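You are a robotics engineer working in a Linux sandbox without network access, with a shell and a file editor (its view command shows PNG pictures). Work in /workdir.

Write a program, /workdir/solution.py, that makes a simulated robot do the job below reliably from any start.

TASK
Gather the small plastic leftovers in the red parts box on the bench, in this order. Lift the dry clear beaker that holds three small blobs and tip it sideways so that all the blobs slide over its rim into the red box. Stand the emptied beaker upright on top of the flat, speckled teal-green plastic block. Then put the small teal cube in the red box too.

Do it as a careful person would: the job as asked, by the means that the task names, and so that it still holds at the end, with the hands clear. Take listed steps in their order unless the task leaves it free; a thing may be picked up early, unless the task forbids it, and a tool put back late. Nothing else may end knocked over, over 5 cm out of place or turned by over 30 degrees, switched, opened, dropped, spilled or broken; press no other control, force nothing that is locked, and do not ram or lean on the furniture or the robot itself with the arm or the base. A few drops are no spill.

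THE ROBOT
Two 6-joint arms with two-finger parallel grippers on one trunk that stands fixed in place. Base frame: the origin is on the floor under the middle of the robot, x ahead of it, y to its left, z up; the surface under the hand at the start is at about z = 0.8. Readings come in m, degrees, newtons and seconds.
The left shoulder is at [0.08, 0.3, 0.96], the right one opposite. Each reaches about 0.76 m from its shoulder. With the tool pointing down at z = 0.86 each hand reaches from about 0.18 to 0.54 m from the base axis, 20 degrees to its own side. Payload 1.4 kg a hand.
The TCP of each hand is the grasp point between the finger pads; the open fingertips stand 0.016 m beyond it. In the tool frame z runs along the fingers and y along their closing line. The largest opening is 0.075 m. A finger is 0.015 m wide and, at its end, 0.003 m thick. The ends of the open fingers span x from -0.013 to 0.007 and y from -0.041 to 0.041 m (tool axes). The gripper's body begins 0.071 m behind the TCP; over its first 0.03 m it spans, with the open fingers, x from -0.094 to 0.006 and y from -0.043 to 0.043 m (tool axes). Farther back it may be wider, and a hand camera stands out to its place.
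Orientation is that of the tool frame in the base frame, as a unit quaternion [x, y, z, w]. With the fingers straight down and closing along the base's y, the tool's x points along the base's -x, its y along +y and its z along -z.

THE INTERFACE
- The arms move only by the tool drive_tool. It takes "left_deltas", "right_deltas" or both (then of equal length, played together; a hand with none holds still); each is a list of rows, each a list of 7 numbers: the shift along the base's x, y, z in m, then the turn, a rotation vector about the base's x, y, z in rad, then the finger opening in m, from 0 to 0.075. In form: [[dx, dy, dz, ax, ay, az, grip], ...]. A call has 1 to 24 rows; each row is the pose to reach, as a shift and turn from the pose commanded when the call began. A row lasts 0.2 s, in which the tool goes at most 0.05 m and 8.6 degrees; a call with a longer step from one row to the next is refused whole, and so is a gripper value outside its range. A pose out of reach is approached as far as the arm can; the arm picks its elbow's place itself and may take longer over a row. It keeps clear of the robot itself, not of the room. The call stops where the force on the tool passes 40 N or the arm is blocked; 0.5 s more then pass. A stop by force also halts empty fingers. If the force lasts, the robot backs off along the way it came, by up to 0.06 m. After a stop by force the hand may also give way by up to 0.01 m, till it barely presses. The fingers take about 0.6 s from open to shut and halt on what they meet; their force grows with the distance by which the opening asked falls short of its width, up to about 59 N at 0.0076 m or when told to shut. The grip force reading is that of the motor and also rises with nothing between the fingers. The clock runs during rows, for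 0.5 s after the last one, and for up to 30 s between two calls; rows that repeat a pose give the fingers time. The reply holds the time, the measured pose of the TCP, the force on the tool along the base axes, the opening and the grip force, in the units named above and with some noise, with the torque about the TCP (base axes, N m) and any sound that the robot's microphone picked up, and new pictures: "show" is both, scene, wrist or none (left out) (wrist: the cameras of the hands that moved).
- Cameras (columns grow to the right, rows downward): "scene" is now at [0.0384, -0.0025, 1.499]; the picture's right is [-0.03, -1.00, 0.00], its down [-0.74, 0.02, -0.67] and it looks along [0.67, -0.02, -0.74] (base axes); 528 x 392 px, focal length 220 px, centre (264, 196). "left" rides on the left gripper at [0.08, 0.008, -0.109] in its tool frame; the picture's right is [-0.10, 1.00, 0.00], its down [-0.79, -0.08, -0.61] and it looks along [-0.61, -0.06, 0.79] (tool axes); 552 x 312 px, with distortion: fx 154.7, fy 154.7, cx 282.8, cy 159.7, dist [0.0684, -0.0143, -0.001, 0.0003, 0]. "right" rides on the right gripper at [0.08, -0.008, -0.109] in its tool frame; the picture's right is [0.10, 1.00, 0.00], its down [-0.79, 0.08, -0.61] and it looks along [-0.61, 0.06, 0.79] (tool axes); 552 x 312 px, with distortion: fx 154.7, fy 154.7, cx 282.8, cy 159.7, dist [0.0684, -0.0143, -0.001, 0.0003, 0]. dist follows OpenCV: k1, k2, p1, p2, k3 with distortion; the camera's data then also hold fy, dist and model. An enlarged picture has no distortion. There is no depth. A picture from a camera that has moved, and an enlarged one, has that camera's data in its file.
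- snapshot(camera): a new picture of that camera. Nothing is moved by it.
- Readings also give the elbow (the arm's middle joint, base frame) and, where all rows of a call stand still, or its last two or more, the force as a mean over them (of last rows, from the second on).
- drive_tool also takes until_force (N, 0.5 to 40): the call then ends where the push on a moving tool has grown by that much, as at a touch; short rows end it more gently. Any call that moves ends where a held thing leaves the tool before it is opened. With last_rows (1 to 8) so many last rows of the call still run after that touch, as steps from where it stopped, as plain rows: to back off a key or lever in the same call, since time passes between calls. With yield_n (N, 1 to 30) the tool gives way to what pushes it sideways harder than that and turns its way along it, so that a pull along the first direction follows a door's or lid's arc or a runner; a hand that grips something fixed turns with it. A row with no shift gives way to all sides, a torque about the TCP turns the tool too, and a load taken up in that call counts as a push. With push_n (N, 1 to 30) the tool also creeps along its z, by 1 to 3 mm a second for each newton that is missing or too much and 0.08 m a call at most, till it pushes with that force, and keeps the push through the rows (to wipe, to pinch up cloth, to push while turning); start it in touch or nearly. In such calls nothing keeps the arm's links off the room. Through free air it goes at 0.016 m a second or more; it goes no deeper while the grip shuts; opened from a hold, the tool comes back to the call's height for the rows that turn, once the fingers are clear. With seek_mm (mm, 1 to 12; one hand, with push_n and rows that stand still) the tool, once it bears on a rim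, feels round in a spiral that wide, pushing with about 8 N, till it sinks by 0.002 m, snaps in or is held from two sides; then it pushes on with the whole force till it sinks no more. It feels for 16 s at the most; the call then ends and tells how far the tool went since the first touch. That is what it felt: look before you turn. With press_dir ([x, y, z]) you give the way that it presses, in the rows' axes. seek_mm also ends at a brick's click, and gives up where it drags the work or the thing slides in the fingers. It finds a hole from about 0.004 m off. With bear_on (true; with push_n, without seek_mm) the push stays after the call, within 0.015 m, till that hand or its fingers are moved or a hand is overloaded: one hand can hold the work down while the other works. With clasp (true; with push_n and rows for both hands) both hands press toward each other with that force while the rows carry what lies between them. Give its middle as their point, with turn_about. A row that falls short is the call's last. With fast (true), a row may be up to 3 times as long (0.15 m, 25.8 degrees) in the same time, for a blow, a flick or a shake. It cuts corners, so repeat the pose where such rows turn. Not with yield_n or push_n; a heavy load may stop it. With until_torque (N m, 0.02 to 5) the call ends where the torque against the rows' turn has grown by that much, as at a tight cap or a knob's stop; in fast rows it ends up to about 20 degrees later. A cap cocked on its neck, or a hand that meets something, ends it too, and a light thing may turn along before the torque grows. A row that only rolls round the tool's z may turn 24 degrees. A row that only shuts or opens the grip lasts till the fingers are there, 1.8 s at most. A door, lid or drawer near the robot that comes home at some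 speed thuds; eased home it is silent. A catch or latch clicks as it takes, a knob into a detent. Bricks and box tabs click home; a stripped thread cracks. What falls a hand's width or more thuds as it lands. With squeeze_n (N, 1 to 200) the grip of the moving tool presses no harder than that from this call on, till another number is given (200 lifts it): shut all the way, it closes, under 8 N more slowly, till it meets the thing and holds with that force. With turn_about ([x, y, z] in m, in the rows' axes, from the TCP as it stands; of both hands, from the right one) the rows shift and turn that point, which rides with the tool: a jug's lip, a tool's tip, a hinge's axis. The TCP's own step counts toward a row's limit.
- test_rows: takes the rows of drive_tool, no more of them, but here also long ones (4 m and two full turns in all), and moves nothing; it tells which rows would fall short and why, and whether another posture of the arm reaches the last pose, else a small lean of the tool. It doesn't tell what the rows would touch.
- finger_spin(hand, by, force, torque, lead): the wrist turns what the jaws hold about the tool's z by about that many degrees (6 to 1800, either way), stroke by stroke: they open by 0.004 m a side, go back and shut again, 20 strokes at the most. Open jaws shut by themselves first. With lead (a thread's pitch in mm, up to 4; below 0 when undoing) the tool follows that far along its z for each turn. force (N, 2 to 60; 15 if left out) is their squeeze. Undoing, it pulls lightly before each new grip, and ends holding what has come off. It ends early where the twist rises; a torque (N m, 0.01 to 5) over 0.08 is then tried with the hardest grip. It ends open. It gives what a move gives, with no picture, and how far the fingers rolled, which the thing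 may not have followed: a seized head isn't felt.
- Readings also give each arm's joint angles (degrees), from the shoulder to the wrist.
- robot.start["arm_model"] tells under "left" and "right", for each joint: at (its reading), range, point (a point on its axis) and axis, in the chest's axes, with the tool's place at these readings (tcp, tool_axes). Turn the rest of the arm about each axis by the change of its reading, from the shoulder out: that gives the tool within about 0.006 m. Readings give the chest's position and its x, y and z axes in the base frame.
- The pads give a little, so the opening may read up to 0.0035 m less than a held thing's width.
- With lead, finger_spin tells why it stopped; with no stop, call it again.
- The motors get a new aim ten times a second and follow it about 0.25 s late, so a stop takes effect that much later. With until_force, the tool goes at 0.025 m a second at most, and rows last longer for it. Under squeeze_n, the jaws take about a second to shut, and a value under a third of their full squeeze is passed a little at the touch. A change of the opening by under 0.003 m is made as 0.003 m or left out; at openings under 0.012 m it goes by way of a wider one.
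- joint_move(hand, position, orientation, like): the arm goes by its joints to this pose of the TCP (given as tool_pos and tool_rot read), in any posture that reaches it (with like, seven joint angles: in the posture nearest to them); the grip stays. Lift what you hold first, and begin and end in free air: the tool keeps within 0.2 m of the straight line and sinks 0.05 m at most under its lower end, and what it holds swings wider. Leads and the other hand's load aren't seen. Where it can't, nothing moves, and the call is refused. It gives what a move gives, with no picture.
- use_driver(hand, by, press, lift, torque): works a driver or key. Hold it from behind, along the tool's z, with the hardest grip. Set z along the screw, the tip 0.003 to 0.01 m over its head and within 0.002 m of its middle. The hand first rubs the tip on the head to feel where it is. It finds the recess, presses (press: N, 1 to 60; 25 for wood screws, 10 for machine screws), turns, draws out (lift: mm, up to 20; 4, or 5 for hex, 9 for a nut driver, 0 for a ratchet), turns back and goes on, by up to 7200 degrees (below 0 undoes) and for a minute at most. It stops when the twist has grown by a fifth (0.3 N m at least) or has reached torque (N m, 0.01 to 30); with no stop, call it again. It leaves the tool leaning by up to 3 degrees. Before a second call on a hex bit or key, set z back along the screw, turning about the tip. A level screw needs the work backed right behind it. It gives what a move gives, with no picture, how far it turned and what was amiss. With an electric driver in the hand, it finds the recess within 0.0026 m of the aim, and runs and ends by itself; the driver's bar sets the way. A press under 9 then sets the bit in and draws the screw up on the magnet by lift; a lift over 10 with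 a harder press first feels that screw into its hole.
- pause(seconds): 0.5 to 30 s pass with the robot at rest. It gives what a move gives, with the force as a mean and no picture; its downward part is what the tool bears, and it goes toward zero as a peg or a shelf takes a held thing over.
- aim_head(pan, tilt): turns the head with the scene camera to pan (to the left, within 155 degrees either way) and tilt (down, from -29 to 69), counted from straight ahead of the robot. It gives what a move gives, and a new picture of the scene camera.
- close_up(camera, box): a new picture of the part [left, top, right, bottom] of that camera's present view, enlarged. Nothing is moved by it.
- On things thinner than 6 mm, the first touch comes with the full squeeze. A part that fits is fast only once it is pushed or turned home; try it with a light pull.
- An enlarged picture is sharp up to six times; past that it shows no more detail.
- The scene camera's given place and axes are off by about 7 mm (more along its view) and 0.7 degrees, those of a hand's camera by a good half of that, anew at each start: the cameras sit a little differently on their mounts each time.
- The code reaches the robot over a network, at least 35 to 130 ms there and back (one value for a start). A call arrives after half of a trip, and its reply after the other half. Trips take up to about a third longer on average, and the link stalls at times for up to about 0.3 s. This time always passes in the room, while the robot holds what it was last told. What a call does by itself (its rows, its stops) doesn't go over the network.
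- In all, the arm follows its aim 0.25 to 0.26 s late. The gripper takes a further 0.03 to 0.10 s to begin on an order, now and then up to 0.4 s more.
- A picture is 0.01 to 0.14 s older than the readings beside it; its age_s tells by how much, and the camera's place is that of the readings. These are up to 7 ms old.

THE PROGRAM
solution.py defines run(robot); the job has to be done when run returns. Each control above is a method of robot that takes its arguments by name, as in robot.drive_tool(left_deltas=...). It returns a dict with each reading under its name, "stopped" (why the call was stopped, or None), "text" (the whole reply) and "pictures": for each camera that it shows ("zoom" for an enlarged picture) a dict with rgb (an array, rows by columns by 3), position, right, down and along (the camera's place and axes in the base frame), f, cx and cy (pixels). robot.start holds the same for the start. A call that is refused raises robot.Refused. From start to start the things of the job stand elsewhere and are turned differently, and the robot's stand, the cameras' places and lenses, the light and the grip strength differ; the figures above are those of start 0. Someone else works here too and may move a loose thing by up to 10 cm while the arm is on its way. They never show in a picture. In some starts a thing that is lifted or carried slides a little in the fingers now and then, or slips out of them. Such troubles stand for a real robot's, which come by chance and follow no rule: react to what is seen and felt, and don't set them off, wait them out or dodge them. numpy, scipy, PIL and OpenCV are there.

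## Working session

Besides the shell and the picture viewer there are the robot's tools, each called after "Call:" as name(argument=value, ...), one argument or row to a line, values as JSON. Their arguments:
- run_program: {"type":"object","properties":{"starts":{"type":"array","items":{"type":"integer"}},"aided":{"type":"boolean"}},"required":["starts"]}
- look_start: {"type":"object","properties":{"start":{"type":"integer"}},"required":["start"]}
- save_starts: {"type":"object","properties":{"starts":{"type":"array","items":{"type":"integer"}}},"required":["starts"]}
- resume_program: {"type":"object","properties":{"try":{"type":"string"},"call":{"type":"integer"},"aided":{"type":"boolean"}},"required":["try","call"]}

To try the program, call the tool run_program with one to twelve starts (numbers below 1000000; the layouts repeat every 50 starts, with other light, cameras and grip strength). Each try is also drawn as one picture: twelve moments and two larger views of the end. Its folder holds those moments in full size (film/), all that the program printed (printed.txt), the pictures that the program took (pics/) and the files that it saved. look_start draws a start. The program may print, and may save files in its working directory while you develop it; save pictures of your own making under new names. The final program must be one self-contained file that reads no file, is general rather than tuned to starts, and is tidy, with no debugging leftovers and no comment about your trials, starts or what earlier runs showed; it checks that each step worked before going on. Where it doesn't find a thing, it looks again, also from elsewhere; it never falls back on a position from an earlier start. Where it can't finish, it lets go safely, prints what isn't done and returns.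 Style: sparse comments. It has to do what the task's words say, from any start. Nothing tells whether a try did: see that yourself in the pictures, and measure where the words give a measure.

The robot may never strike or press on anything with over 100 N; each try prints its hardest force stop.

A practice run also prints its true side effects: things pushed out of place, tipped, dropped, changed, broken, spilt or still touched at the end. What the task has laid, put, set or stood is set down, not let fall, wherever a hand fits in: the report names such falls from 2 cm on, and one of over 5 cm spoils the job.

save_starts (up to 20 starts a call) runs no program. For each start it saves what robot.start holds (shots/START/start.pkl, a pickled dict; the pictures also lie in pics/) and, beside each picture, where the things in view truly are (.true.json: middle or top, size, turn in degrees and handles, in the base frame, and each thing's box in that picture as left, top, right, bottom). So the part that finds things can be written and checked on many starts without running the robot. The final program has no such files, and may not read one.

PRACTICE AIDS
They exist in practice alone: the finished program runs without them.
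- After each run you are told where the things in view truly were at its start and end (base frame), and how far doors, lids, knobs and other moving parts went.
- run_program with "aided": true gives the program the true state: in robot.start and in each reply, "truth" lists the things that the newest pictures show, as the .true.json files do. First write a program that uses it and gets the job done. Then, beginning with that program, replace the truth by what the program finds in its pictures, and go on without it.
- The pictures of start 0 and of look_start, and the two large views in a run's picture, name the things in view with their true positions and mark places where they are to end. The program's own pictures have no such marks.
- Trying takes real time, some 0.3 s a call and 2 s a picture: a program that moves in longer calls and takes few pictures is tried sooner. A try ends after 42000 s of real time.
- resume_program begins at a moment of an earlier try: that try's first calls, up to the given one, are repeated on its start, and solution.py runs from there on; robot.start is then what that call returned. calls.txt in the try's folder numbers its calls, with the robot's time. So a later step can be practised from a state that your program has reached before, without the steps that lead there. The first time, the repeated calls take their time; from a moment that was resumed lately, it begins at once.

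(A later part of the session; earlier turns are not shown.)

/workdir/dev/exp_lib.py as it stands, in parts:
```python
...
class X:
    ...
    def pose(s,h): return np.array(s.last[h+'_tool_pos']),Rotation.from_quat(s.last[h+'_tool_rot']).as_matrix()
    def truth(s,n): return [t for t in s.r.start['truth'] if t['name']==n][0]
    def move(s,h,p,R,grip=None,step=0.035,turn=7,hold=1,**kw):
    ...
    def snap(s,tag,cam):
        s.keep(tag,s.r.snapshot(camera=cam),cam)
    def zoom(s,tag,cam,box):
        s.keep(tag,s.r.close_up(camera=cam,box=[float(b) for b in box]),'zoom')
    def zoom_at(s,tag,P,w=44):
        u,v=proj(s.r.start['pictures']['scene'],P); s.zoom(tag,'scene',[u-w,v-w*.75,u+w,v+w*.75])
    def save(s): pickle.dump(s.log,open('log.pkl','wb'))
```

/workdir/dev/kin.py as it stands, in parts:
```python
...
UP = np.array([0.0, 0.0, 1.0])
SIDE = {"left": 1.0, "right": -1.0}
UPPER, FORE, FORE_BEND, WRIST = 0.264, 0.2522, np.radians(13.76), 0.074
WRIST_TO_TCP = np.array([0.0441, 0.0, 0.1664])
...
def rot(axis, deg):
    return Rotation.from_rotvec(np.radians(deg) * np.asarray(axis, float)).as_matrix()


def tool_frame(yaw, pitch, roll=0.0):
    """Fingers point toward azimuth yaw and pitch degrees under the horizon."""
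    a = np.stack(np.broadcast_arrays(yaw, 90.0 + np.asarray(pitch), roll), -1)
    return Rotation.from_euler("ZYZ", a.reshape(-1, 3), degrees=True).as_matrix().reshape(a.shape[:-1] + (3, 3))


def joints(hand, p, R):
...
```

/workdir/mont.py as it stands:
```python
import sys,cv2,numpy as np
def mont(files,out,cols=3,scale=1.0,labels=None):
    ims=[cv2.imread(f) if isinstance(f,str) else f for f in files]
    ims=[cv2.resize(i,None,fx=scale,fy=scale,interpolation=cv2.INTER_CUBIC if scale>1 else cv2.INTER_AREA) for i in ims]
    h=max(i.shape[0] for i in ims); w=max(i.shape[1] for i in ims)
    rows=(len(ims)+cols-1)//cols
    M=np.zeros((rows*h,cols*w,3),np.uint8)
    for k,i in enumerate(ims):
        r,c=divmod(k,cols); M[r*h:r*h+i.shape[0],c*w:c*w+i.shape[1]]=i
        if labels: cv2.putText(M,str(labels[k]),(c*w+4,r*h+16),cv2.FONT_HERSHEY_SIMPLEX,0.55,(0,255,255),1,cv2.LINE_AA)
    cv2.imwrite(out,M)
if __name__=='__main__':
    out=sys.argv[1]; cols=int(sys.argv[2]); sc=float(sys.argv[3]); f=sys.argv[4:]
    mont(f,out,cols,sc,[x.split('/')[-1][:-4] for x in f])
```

Call:
run_program(
  starts=[2],
  aided=true,
)

```text
start 2: the program ran to its end; ended at 35 s after 36 calls; force stops 0; side effects: none; picture: runs/004_start2/film.png
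truly, at the start (base frame, m): lab beaker middle [0.598, 0.044, 0.847], turned -53.0 degrees; red parts box middle [0.527, -0.136, 0.83], turned 172.0 degrees; printed block middle [0.413, 0.133, 0.811], turned -18.0 degrees; test cube middle [0.327, -0.119, 0.812], turned -131.0 degrees; laptop lid middle [0.504, -0.436, 0.813], turned to -0.0 degrees (shut 0.0, open 125.0); laptop middle [0.504, -0.436, 0.805], turned -90.0 degrees; printed bracket middle [0.539, -0.198, 0.821], turned -138.0 degrees; cable comb middle [0.507, -0.133, 0.811], turned -163.0 degrees; sponge middle [0.61, 0.18, 0.816]; printed bracket middle [0.555, -0.079, 0.821], turned 172.0 degrees; used print sheet middle [0.668, 0.375, 0.801], turned -90.0 degrees; glue stick middle [0.81, 0.2, 0.848], turned -90.0 degrees
truly, at the end (base frame, m): lab beaker middle [0.598, 0.044, 0.847], turned -53.0 degrees; red parts box middle [0.527, -0.136, 0.83], turned 172.0 degrees; printed block middle [0.413, 0.133, 0.811], turned -18.0 degrees; test cube middle [0.327, -0.119, 0.812], turned -131.0 degrees; laptop lid middle [0.504, -0.436, 0.813], turned to -0.0 degrees (shut 0.0, open 125.0); laptop middle [0.504, -0.436, 0.805], turned -90.0 degrees; printed bracket middle [0.539, -0.198, 0.821], turned -138.0 degrees; cable comb middle [0.507, -0.133, 0.811], turned -163.0 degrees; sponge middle [0.61, 0.18, 0.816]; printed bracket middle [0.555, -0.079, 0.821], turned 172.0 degrees; glue stick middle [0.81, 0.2, 0.848], turned -90.0 degrees; used print sheet middle [0.668, 0.375, 0.801], turned -90.0 degrees; pliers handle middle [0.867, -0.069, 0.876], turned to 0.0 degrees (shut 0.0, open 28.0); small pliers middle [0.867, -0.091, 0.86], turned -90.0 degrees; beaker of water middle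 [0.85, 0.285, 0.847], turned -90.0 degrees
truly, parts that move: laptop lid turns from 0 (shut) to 125 (open) degrees: -0 at the start, -0 to -0 on the way, -0 at the end; pliers handle turns from 0 (shut) to 28 (open) degrees: 0 at the start, 0 to 0 on the way, 0 at the end
.0655 0.865 ] err mm [-10.9   5.4   4.5] deg [-1.7 -3.6 -2.7] F [-2.7, 1.8, 2.4] q [24.7, 30.3, 0.0, 112.0, -21.4, 87.1, -1.9] gap 0.075 0.0
left cmd [0.5348 0.0741 0.865 ] err mm [-9.5  5.8 -4.7] deg [-1.2 -2.5 -2.7] F [4.7, -3.1, -1.8] q [24.5, 28.4, 0.0, 116.6, -22.8, 87.0, -1.9] gap 0.075 0.0
left cmd [0.5357 0.0759 0.865 ] err mm [-9.9  4.9 -3.7] deg [-1.3 -2.6 -2.6] F [5.0, -2.4, -1.8] q [24.4, 28.3, 0.0, 116.6, -22.7, 87.0, -1.9] gap 0.075 0.1
left cmd [0.5365 0.0777 0.865 ] err mm [-9.8  4.  -3.2] deg [-1.3 -2.6 -2.3] F [2.8, -1.9, -1.9] q [24.2, 28.2, 0.0, 116.6, -22.7, 86.9, -1.9] gap 0.075 0.1
left cmd [0.5374 0.0795 0.865 ] err mm [-9.7  4.3 -3.1] deg [-1.4 -2.6 -2.4] F [1.6, -0.7, -0.9] q [23.9, 28.2, 0.0, 116.6, -22.7, 86.7, -2.0] gap 0.075 0.0
left cmd [0.5382 0.0813 0.865 ] err mm [-9.7  4.2 -2.9] deg [-1.4 -2.6 -2.4] F [2.6, -1.7, -1.5] q [23.6, 28.2, 0.0, 116.6, -22.7, 86.5, -2.1] gap 0.075 0.0
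left cmd [0.5391 0.0831 0.865 ] err mm [-10.3   3.2  -3. ] deg [-1.4 -2.6 -2.4] F [1.3, -1.6, -1.7] q [23.5, 28.2, 0.0, 116.6, -22.7, 86.4, -2.2] gap 0.075 0.0
left cmd [0.5382 0.0813 0.865 ] err mm [-9.6  4.6 -2.6] deg [-1.4 -2.6 -2.4] F [1.7, -0.6, -1.7] q [23.6, 28.2, 0.0, 116.6, -22.7, 86.4, -2.2] gap 0.075 0.0
left cmd [0.5374 0.0795 0.865 ] err mm [-9.3  5.4 -2.1] deg [-1.5 -2.7 -2.5] F [2.6, -1.4, -2.3] q [23.7, 28.1, 0.0, 116.6, -22.7, 86.4, -2.2] gap 0.075 0.1
left cmd [0.5365 0.0777 0.865 ] err mm [-8.6  6.4 -2.4] deg [-1.4 -2.6 -2.5] F [-1.6, 1.5, -1.3] q [23.8, 28.2, 0.0, 116.6, -22.7, 86.5, -2.2] gap 0.075 0.0
left cmd [0.5357 0.0759 0.865 ] err mm [-8.7  6.2 -2.1] deg [-1.4 -2.8 -2.7] F [4.0, -0.7, -1.8] q [24.1, 28.1, 0.0, 116.6, -22.7, 86.5, -2.2] gap 0.075 0.1
left cmd [0.5348 0.0741 0.865 ] err mm [-9.   6.1 -1.6] deg [-1.3 -2.8 -2.8] F [4.5, -1.5, -1.7] q [24.4, 28.0, 0.0, 116.6, -22.8, 86.8, -2.1] gap 0.075 0.0
left cmd [0.5339 0.0723 0.865 ] err mm [-9.   6.  -1.7] deg [-1.3 -2.8 -2.8] F [3.6, -0.8, -1.2] q [24.7, 28.0, 0.0, 116.7, -22.8, 87.0, -2.0] gap 0.075 0.1
left cmd [0.5331 0.0705 0.865 ] err mm [-8.9  5.9 -1.8] deg [-1.3 -2.8 -2.9] F [-0.2, 1.2, -0.9] q [25.0, 28.1, 0.0, 116.7, -22.8, 87.2, -1.8] gap 0.075 0.0
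left cmd [0.5348 0.0741 0.865 ] err mm [-9.9  4.1 -1.8] deg [-1.4 -2.8 -2.7] F [0.8, -0.7, -1.0] q [24.8, 28.1, 0.0, 116.6, -22.7, 87.1, -1.9] gap 0.075 0.2
left cmd [0.5258 0.0784 1.    ] err mm [-10.9   3.6  -4.9] deg [-1.4 -2.9 -2.8] F [3.2, -1.3, -1.7] q [24.8, 12.8, 0.0, 104.4, 4.7, 87.2, -1.9] gap 0.075 0.1
```

```bash
cd /workdir; head -11 runs/004_start2/printed.txt; ls runs/004_start2; cat > t1.py <<'E'
import pickle,sys,cv2; sys.path.insert(0,'dev')
from kin import *
from mont import mont
def proj(p,X):
    d=np.asarray(X)-p['position']; z=d@p['along']
    return np.stack([p['cx']+p['f']*(d@p['right'])/z,p['cy']+p['f']*(d@p['down'])/z],-1)
L=pickle.load(open('runs/004_start2/log.pkl','rb'))
ims=[]
for k,e in enumerate(L[:4]):
    p=e['pic']; S=1.7; im=cv2.resize(p['rgb'][:,:,::-1],None,fx=S,fy=S,interpolation=cv2.INTER_CUBIC)
    im=(255*(im/255.)**0.6).astype(np.uint8)
    P=np.array(e['read']['left_tool_pos']); R=Rotation.from_quat(e['read']['left_tool_rot']).as_matrix()
    for a in np.arange(-0.12,0.121,0.02):
        for z in np.arange(-0.26,0.041,0.02):
            X=[-0.0,a,z] if k<2 else [a,0,z]
            u=proj(p,P+R@X)*S
            col=(0,0,255) if abs(a)<1e-6 or abs(z)<1e-6 else (0,255,0)
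            cv2.circle(im,(int(u[0]),int(u[1])),2,col,-1)
    ims.append(im)
mont(ims,'v/a.png',2)
E
python3 t1.py
```

```text
left cmd [0.42 0.28 1.  ] err mm [-0.2  1.4 -4.6] deg [-0.1  0.7  0.1] F [1.0, 0.7, -0.2] q [3.0, 11.1, 0.0, 88.5, 61.1, 90.8, 2.9] gap 0.075 0.0
left cmd [0.45 0.12 1.08] err mm [1.3 1.8 4. ] deg [ 0.1 -0.5  0.3] F [1.0, 1.3, 2.4] q [8.0, -5.3, 0.0, 119.7, -8.7, 39.5, -12.8] gap 0.075 0.1
left cmd [0.45 0.   1.08] err mm [-0.3  2.3 -2. ] deg [0.1 0.8 0.5] F [-3.8, 2.5, -0.1] q [20.2, 12.9, 0.0, 116.0, -38.6, 20.7, -44.6] gap 0.075 0.1
left cmd [0.45 0.   1.08] err mm [-2.6 -0.8  0.8] deg [ 0.1 -0.2  0.3] F [-4.8, 0.7, -0.8] q [17.9, 24.2, 0.0, 100.0, -33.9, 18.1, 44.5] gap 0.075 0.1
left cmd [0.45 0.12 1.08] err mm [-0.5 -1.8 -0.9] deg [-0.3  0.3 -0.6] F [3.4, -1.8, 1.4] q [8.3, -4.7, 0.0, 120.3, -9.6, 38.8, -12.2] gap 0.075 0.1
left cmd [0.5529 0.0655 1.03  ] err mm [-10.    7.4   0.5] deg [-2.5 -2.1 -2.8] F [4.2, -1.8, 3.8] q [24.5, 49.1, 0.0, 25.4, 72.6, 86.9, -2.5] gap 0.075 0.2
left cmd [0.5529 0.0655 0.98  ] err mm [-9.2  6.2  8.8] deg [-2.2 -4.3 -2.6] F [-4.7, 2.0, -1.4] q [24.5, 21.1, 0.0, 92.6, 11.4, 87.0, -2.0] gap 0.075 0.1
left cmd [0.5167 0.0827 0.92  ] err mm [-8.3  5.1  0.5] deg [-1.3 -2.7 -2.6] F [4.9, -1.4, 2.0] q [24.5, 17.2, 0.0, 116.9, -12.0, 87.0, -1.9] gap 0.075 0.1
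left cmd [0.5258 0.0784 0.87  ] err mm [-8.8  4.2  8.2] deg [-1.7 -3.6 -2.7] F [-0.6, 1.5, 1.0] q [24.7, 24.3, 0.0, 119.2, -22.6, 87.1, -1.9] gap 0.075 0.0
left cmd [0.5529 0.0655 0.865 ] err mm [-10.9   5.4   4.5] deg [-1.7 -3.6 -2.7] F [-2.7, 1.8, 2.4] q [24.7, 30.3, 0.0, 112.0, -21.4, 87.1, -1.9] gap 0.075 0.0
left cmd [0.5348 0.0741 0.865 ] err mm [-9.5  5.8 -4.7] deg [-1.2 -2.5 -2.7] F [4.7, -3.1, -1.8] q [24.5, 28.4, 0.0, 116.6, -22.8, 87.0, -1.9] gap 0.075 0.0
calls.txt
film
film.png
log.pkl
pics
printed.txt
solution.py
```

View /workdir/v/a.png

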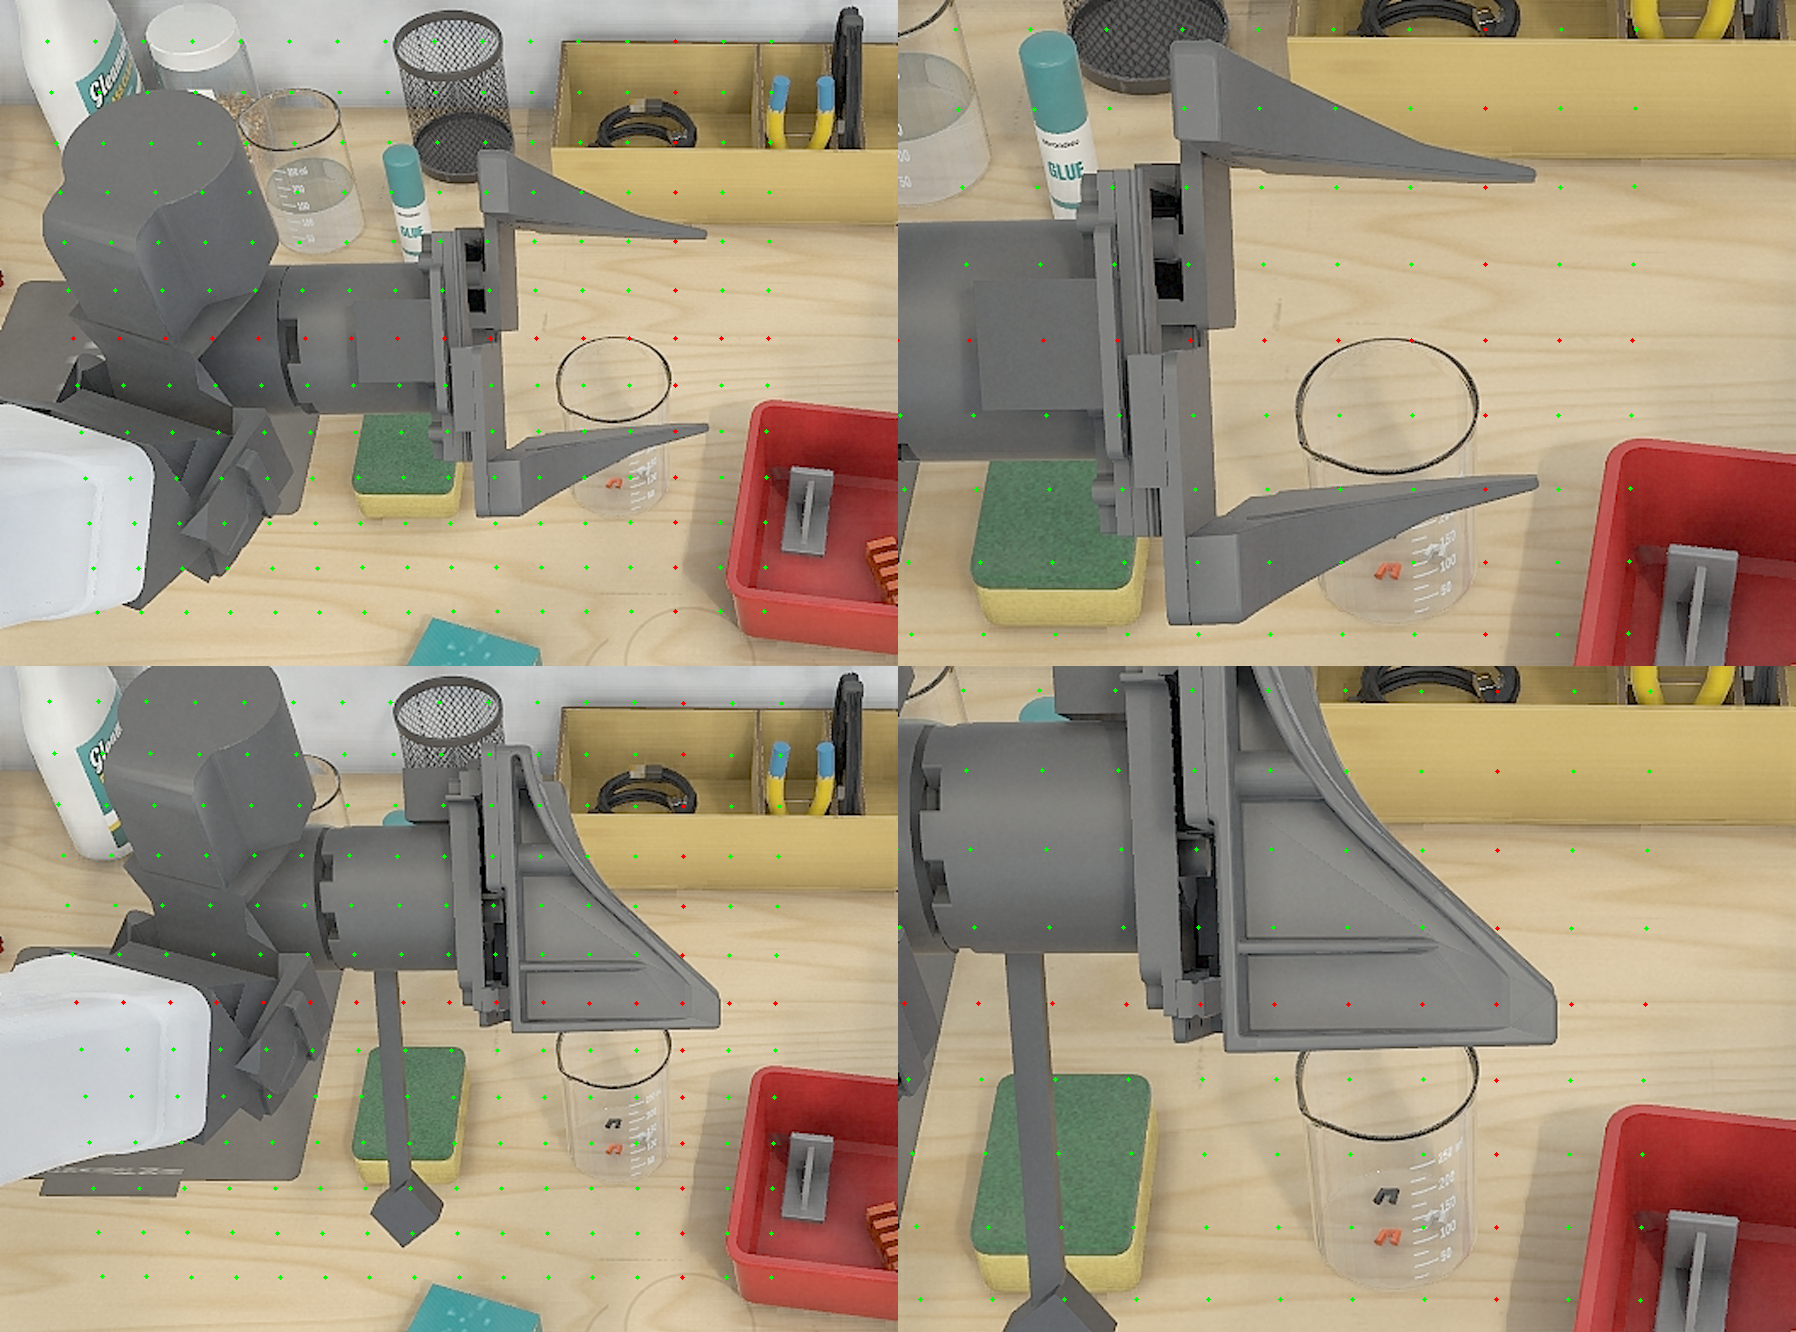

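```bash
cd /workdir; cat > dev/cam.py <<'E'


def project(pic, X):
    d = np.asarray(X, float) - pic["position"]
    z = np.maximum(d @ pic["along"], 1e-3)
    x, y = d @ pic["right"] / z, d @ pic["down"] / z
    if "dist" in pic:
        k1, k2, p1, p2, k3 = pic["dist"]
        r2 = np.minimum(x * x + y * y, 5.0)
        g = 1 + r2 * (k1 + r2 * (k2 + r2 * k3))
        x, y = (x * g + 2 * p1 * x * y + p2 * (r2 + 2 * x * x),
                y * g + p1 * (r2 + 2 * y * y) + 2 * p2 * x * y)
    return np.stack([pic["cx"] + pic["f"] * x, pic["cy"] + pic.get("fy", pic["f"]) * y], -1)
E
cat > viz.py <<'E'
import pickle,sys,cv2,json; sys.path.insert(0,'dev')
import numpy as np
exec(open('dev/kin.py').read()); exec(open('dev/cam.py').read())
from mont import mont
np.set_printoptions(precision=4,suppress=True,linewidth=200)
def circ(c,r,z,n=48):
    a=np.linspace(0,2*np.pi,n); return np.c_[c[0]+r*np.cos(a),c[1]+r*np.sin(a),np.full(n,z)]
def rect(t,z):
    R=rot(UP,t['yaw']); s=t['size']; c=np.array([[1,1],[1,-1],[-1,-1],[-1,1],[1,1]])*np.array(s[:2])/2
    P=np.concatenate([np.linspace(c[i],c[i+1],12) for i in range(4)])
    return np.c_[P@R[:2,:2].T+t['centre'][:2],np.full(len(P),z)]
def draw(im,p,P,S,col=(0,255,0)):
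    for u in project(p,P)*S:
        if np.abs(u).max()<5000: cv2.circle(im,(int(u[0]),int(u[1])),1,col,-1)
def big(p,S): return cv2.resize(np.ascontiguousarray(p['rgb'][:,:,::-1]),None,fx=S,fy=S,interpolation=cv2.INTER_CUBIC)
def overlay(p,T,S):
    im=big(p,S); d={t['name']:t for t in T}
    if 'lab beaker' in d:
        b=d['lab beaker']['centre']; draw(im,p,circ(b,0.035,0.895),S); draw(im,p,circ(b,0.035,0.8),S)
    for n,z in (('red parts box',0.86),('printed block',0.822),('test cube',0.825)):
        if n in d: draw(im,p,rect(d[n],z),S)
    return im
E
cat > t1.py <<'E'
from viz import *
L=pickle.load(open('runs/004_start2/log.pkl','rb'))
T=json.load(open('shots/2/pics/000_scene.true.json'))['things']
mont([overlay(e['pic'],T,1.5) for e in L[4:10]],'v/a.png',2)
E
python3 t1.py
```

```text
(no output)
```

View /workdir/v/a.png

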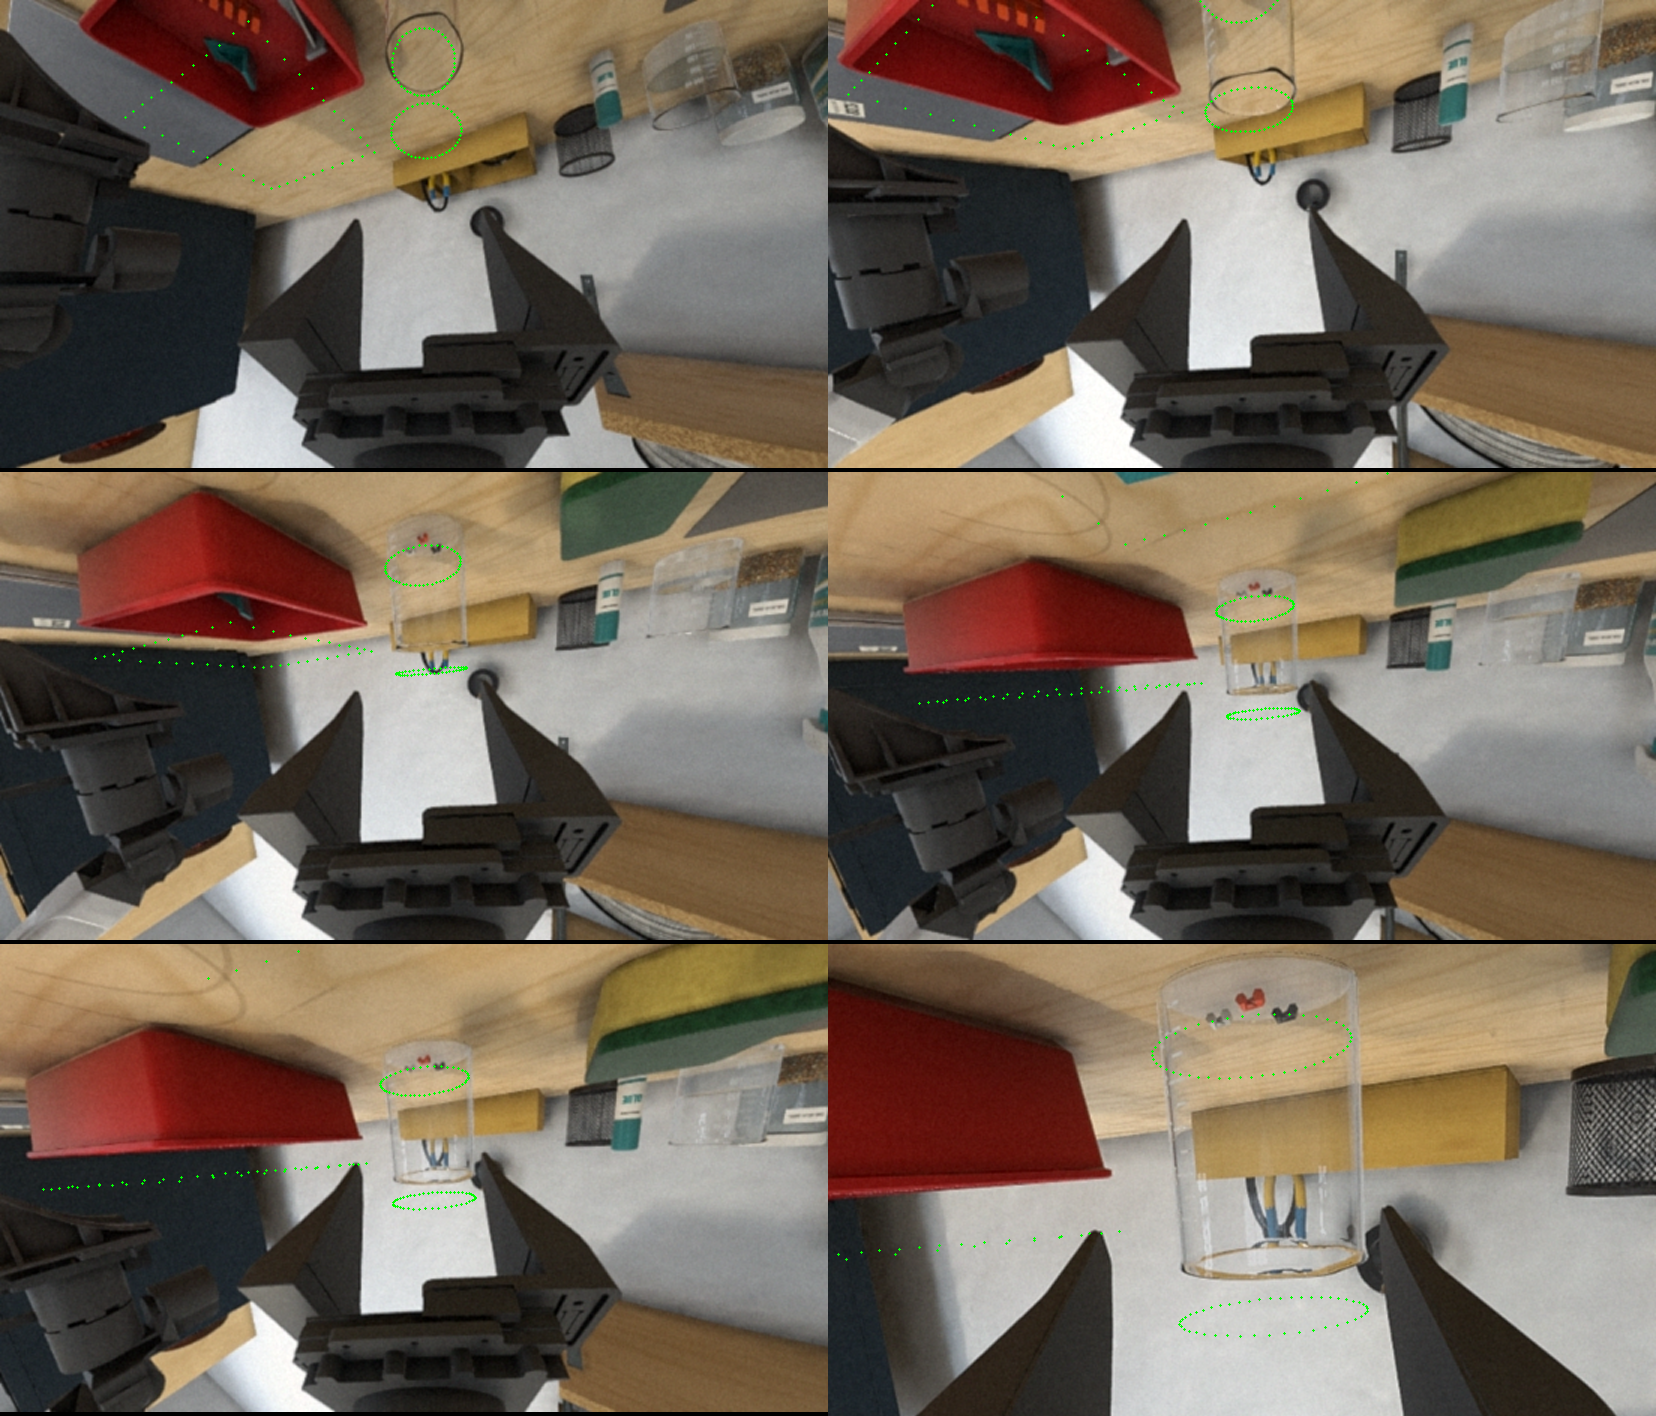

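```bash
cd /workdir; cat > dev/fit.py <<'E'
import cv2
from scipy.optimize import least_squares
from scipy.ndimage import map_coordinates

BENCH = 0.8


def straighten(pic):
    if "dist" not in pic:
        return pic
    K = np.array([[pic["f"], 0, pic["cx"]], [0, pic["fy"], pic["cy"]], [0, 0, 1]])
    out = {k: v for k, v in pic.items() if k not in ("dist", "fy")}
    out["rgb"] = cv2.undistort(pic["rgb"], K, np.asarray(pic["dist"], float))
    return out


def chroma(rgb):
    c = cv2.GaussianBlur(rgb.astype(np.float32), (0, 0), 0.7)
    return c / (c.sum(-1, keepdims=True) + 12.0)


def redness(rgb):
    c = chroma(rgb)
    return (c[..., 0] - c[..., 1]) / 0.45


def tealness(rgb):
    c = chroma(rgb)
    return (np.minimum(c[..., 1], c[..., 2] + 0.03) - c[..., 0] + 0.04) / 0.24


def rounded(sx, sy, r, z):
    a = np.radians(np.arange(0, 91, 22.5))
    q = np.c_[sx / 2 - r + r * np.cos(a), sy / 2 - r + r * np.sin(a)]
    ring = np.concatenate([q, q[::-1] * [-1, 1], -q, q[::-1] * [1, -1]])
    return np.c_[ring, np.full(len(ring), z)]


def cuboid(sx, sy, h):
    return np.array([[x * sx / 2, y * sy / 2, z] for z in (0, h) for x, y in ((1, 1), (-1, 1), (-1, -1), (1, -1))])


def placed(shape, pose):
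    return shape @ rot(UP, pose[2]).T + [pose[0], pose[1], BENCH]


def outline(pic, pts, gap):
    """Points on the silhouette of a convex shape, as weights of its corners, with their outward normals."""
    uv = project(pic, pts)
    hull = cv2.convexHull(uv.astype(np.float32), returnPoints=False)[:, 0]
    mid = uv[hull].mean(0)
    W, N = [], []
    for i, j in zip(hull, np.roll(hull, -1)):
        e = uv[j] - uv[i]
        length = np.hypot(*e)
        if length < 0.5:
            continue
        n = np.array([e[1], -e[0]]) / length
        k = int(np.clip(round(length / gap), 1, 60))
        for t in (np.arange(k) + 0.5) / k:
            w = np.zeros(len(pts))
            w[i], w[j] = 1 - t, t
            W.append(w)
            N.append(n * np.sign(n @ (uv[i] - mid)))
    return np.array(W), np.array(N)


def sample(img, uv):
    return map_coordinates(img, [uv[..., 1], uv[..., 0]], order=1, mode="constant", cval=np.nan)


def edges(score, uv, normal, reach):
    s = np.arange(-reach - 2, reach + 2.01, 0.5)
    v = sample(score, uv[:, None] + s[None, :, None] * normal[:, None])
    g = np.nan_to_num(np.clip(v[:, :-4], 0, 1) - np.clip(v[:, 4:], 0, 1))
    s = s[2:-2]
    k = (g * (1 - 0.4 * (s / (reach + 1)) ** 2)).argmax(1)
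    near = np.abs(np.arange(len(s)) - k[:, None]) <= 3
    w = np.maximum(g, 0) * near + 1e-9 * near
    at = (w * s).sum(1) / w.sum(1)
    return uv + at[:, None] * normal, g[np.arange(len(k)), k] > 0.22
E
cat > t2.py <<'E'
from viz import *
exec(open('dev/fit.py').read())
def boxshape(a=0.136,b=0.186): return np.r_[rounded(0.15,0.2,0.012,0.06),rounded(0.15,0.2,0.012,0.057),rounded(a,b,0.01,0)]
def moved(pic,d):
    R=Rotation.from_rotvec(np.radians(d[:3])).as_matrix(); q=dict(pic)
    for k in ('right','down','along'): q[k]=R@pic[k]
    q['position']=pic['position']+d[3:6]/1000
    return q
def pnp(pic,T,d0=None,sig=(8,8,8,30,30,30)):
    pic=straighten(pic); D={t['name']:t for t in T}
    red=redness(pic['rgb']); teal=tealness(pic['rgb'])
    items=[]
    for n,sh,sc in (('red parts box',boxshape(),red),('printed block',cuboid(.1,.07,.022),teal),('test cube',cuboid(.025,.025,.025),teal)):
        t=D[n]; P=placed(sh,[*t['centre'][:2],t['yaw']])
        if ((P-pic['position'])@pic['along']).min()>0.02: items.append((P,sc))
    d=np.zeros(6) if d0 is None else np.array(d0,float)
    for reach in (25,20,14,10,6,4,3,3):
        q=moved(pic,d); Xs,Us,Ns=[],[],[]
        for P,sc in items:
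            W,N=outline(q,P,4); X=W@P; u,ok=edges(sc,project(q,X),N,reach)
            Xs.append(X[ok]);Us.append(u[ok]);Ns.append(N[ok])
        X,U,N=map(np.concatenate,(Xs,Us,Ns))
        f=lambda d: np.r_[((project(moved(pic,d),X)-U)*N).sum(1),d/np.array(sig)]
        r=least_squares(f,d,loss='cauchy',f_scale=max(0.7,reach/5)); d=r.x
    return moved(pic,d),d,len(X),np.median(np.abs(r.fun[:-6])),items
if __name__=='__main__':
    L=pickle.load(open('runs/004_start2/log.pkl','rb'))
    T=json.load(open('shots/2/pics/000_scene.true.json'))['things']
    ims=[]
    for k,e in enumerate(L[4:10]):
        q,d,n,res,items=pnp(e['pic'],T,[-5,-13,0,0,0,0] if k==0 else [-2,-4,0,0,0,0])
        tcp=np.array(e['read']['left_tool_pos']); Rd=Rotation.from_rotvec(np.radians(d[:3])).as_matrix()
        dt=q['position']+Rd@(tcp-e['pic']['position'])-tcp
        print(np.round(d,1),n,round(res,2),'tcp err',np.round(dt*1000,1),e['read']['left_joint angles'],e['pic']['age_s'],e['pic']['position'],e['pic']['along'])
        im=overlay(q,T,1.5)
        for P,_ in items: draw(im,q,P,1.5,(255,255,0))
        ims.append(im)
    mont(ims,'v/a.png',2)
E
python3 t2.py
```

```text
[-5.4 -8.   1.1  2.6 -2.2 18.1] 77 0.09 tcp err [ 8.7 -3.2 40.1] [24.5, 49.1, 0.0, 25.4, 72.6, 86.9, -2.5] 0.036 [0.4351 0.1402 1.0754] [ 0.7959 -0.5026 -0.3375]
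[ -2.7  -4.    2.5 -22.   -0.    0.1] 81 0.13 tcp err [-19.5   5.5  11.4] [24.5, 21.1, 0.0, 92.6, 11.4, 87.0, -2.0] 0.037 [0.4262 0.1428 0.9872] [ 0.8511 -0.5224  0.0524]
[ -3.4  -4.1   2.  -12.8   3.8   2.9] 100 0.15 tcp err [-11.6   8.8  15.3] [24.5, 17.2, 0.0, 116.9, -12.0, 87.0, -1.9] 0.027 [0.3919 0.1581 0.9107] [ 0.8488 -0.5194  0.0999]
[ -3.4  -4.    2.1 -11.3  -1.4   0.6] 98 0.39 tcp err [-10.2   3.9  12.8] [24.7, 24.3, 0.0, 119.2, -22.6, 87.1, -1.9] 0.031 [0.401  0.1531 0.8658] [ 0.8458 -0.5202  0.1181]
[ -3.2  -5.1   2.7 -14.7   1.3   1. ] 103 0.53 tcp err [-13.3   8.   15.1] [24.7, 30.3, 0.0, 112.0, -21.4, 87.1, -1.9] 0.023 [0.426  0.1413 0.8572] [ 0.8461 -0.5198  0.1178]
[ -2.4  -3.2   0.6 -22.8  17.5   9.7] 113 0.18 tcp err [-23.   19.5  19.1] [24.7, 30.3, 0.0, 112.0, -21.4, 87.1, -1.9] 0.023 [0.426  0.1413 0.8572] [ 0.8461 -0.5197  0.1178]
```

View /workdir/v/a.png

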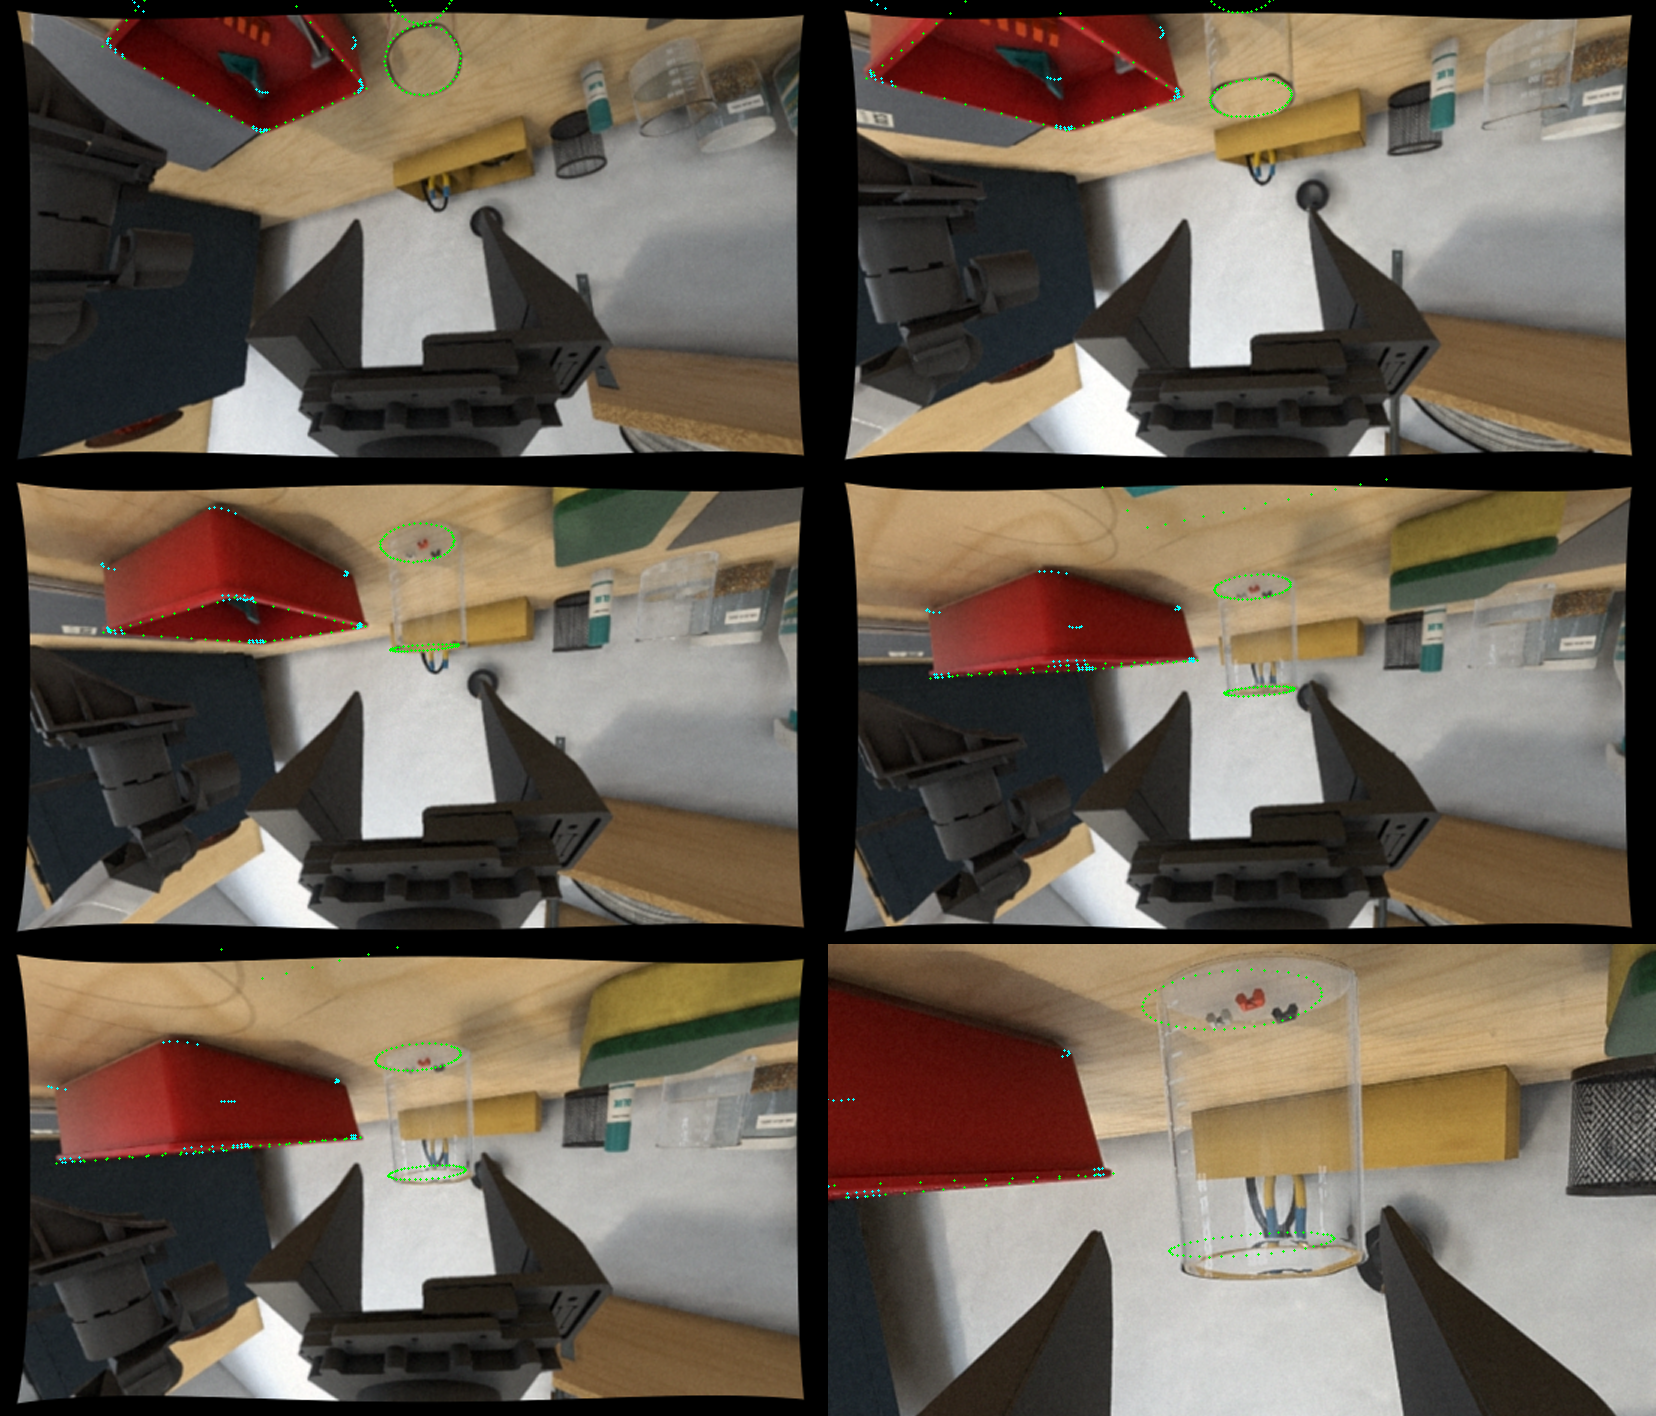

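```bash
cd /workdir; cat >> dev/kin.py <<'E'


def forward(hand, q):
    s = SIDE[hand]
    q = np.radians(q)
    az, pitch = -s * q[..., 0], q[..., 1:4].sum(-1)
    fore = q[..., 1] + q[..., 2] - FORE_BEND
    r = 0.02 + UPPER * np.sin(q[..., 1]) + FORE * np.sin(fore) + WRIST * np.sin(pitch)
    h = UPPER * np.cos(q[..., 1]) + FORE * np.cos(fore) + WRIST * np.cos(pitch)
    w = np.stack([0.06 + r * np.cos(az), 0.3 * s + r * np.sin(az), 0.96 + h], -1)
    a = np.stack([az, pitch, -s * (q[..., 4] - np.pi / 2)], -1).reshape(-1, 3)
    spin = Rotation.from_rotvec(-s * q[..., 5].reshape(-1, 1) * UP)
    R = (Rotation.from_euler("ZYX", a) * spin).as_matrix().reshape(q.shape[:-1] + (3, 3))
    return w + R @ WRIST_TO_TCP, R
E
cat >> dev/exp_lib.py <<'E'
    def jmove(s,h,q1,hold=1,**kw):
        q0,_=joints(h,*s.cmd[h]); n=1
        while True:
            P,R=forward(h,np.linspace(q0,q1,n+1))
            if np.linalg.norm(np.diff(P,axis=0),axis=1).max()<0.04 and np.degrees(Rotation.from_matrix(R[1:]@R[:-1].transpose(0,2,1)).magnitude()).max()<7.5: break
            n+=1
        idx=list(range(1,n+1))+[n]*hold; b=0
        while idx:
            c,idx=idx[:24],idx[24:]
            rows=[[*(P[i]-P[b]),*Rotation.from_matrix(R[i]@R[b].T).as_rotvec(),s.grip[h]] for i in c]; b=c[-1]
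            s.last=s.r.drive_tool(**{h+'_deltas':rows},**kw)
            if s.last['stopped']: print('STOP',s.last['stopped']); break
        s.cmd[h]=(P[-1],R[-1]); pm,Rm=s.pose(h)
        print(h,'err mm',np.round((pm-P[-1])*1000,1),'dq',np.round(np.delete(s.last[h+'_joint angles'],2)-q1,1),'q',np.round(q1),'F',s.last[h+'_wrist_force'])
E
cat > dev/e2.py <<'E'
def run(robot):
    x=X(robot); rng=np.random.default_rng(1)
    for h in SIDE:
        x.move(h,[0.38,0.32*SIDE[h],0.97],tool_frame(0,80))
        x.jmove(h,np.array([-25,-10,95,65,90,0.]))
    x.snap('scene','scene')
    p=x.log[-1]['pic']
    u,v=proj(p,[0.52,0.0,0.83]); w=p['f']*0.42; x.zoom('over','scene',[u-w,v-w*.74,u+w,v+w*.74])
    for n in ['lab beaker','red parts box','printed block','test cube']:
        x.zoom_at(n,x.truth(n)['centre'])
    C=np.array([x.truth(n)['centre'] for n in ['lab beaker','red parts box','printed block','test cube']])
    HAND=np.array([[0,0,0.016],[0.105,0,-0.118],[0,.075,-.07],[0,-.075,-.07],[-.09,.075,-.07],[-.09,-.075,-.07]])
    for h in ['left','right']:
        qs=[]
        while len(qs)<NPOSE[h]:
            q=rng.uniform([5,-50,25,-50,65,-35],[60,70,150,80,115,35])
            P,R=forward(h,q)
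            if not(0.3<P[0]<0.72 and -0.15<P[1]*SIDE[h]<0.3 and P[2]<1.08) or (P+HAND@R.T)[:,2].min()<0.94: continue
            cam=P+R@[0.08,0,-0.109]; d=(C-cam)@R
            al=d@[-0.61,0,0.79]; dn=d@[-0.79,0,-0.61]
            vis=(al>0.05)&(dn/al>-0.8)&(dn/al<-0.1)&(np.abs(d[:,1]/al)<1.3)
            if vis[1] and vis.sum()>=3: qs.append(q)
        cur=joints(h,*x.cmd[h])[0]; home=cur.copy()
        while qs:
            i=np.argmin([np.abs(q-cur).sum() for q in qs]); q=qs.pop(i)
            P,R=forward(h,np.linspace(cur,q,12))
            if (P[:,None]+HAND@R.transpose(0,2,1))[...,2].min()<0.925: continue
            x.jmove(h,q,hold=2); x.snap('cal_'+h,h); cur=q
        P,R=forward(h,np.linspace(cur,home,12))
        x.jmove(h,home)
    x.save()
NPOSE={'left':36,'right':12}
E
cat dev/kin.py dev/exp_lib.py dev/e2.py > solution.py; python3 -c "
from solution import *
for h in SIDE:
  q=np.array([20,10,100,30,70,25.]); print(joints(h,*forward(h,q)), forward(h,np.array([-25,-10,95,65,90,0.]))[0])"
```

```text
(array([ 20.,  10., 100.,  30.,  70.,  25.]), np.float64(0.1393270551987651)) [0.3273307  0.42465835 1.07085545]
(array([ 20.,  10., 100.,  30.,  70.,  25.]), np.float64(0.1393270551987651)) [ 0.3273307  -0.42465835  1.07085545]
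```

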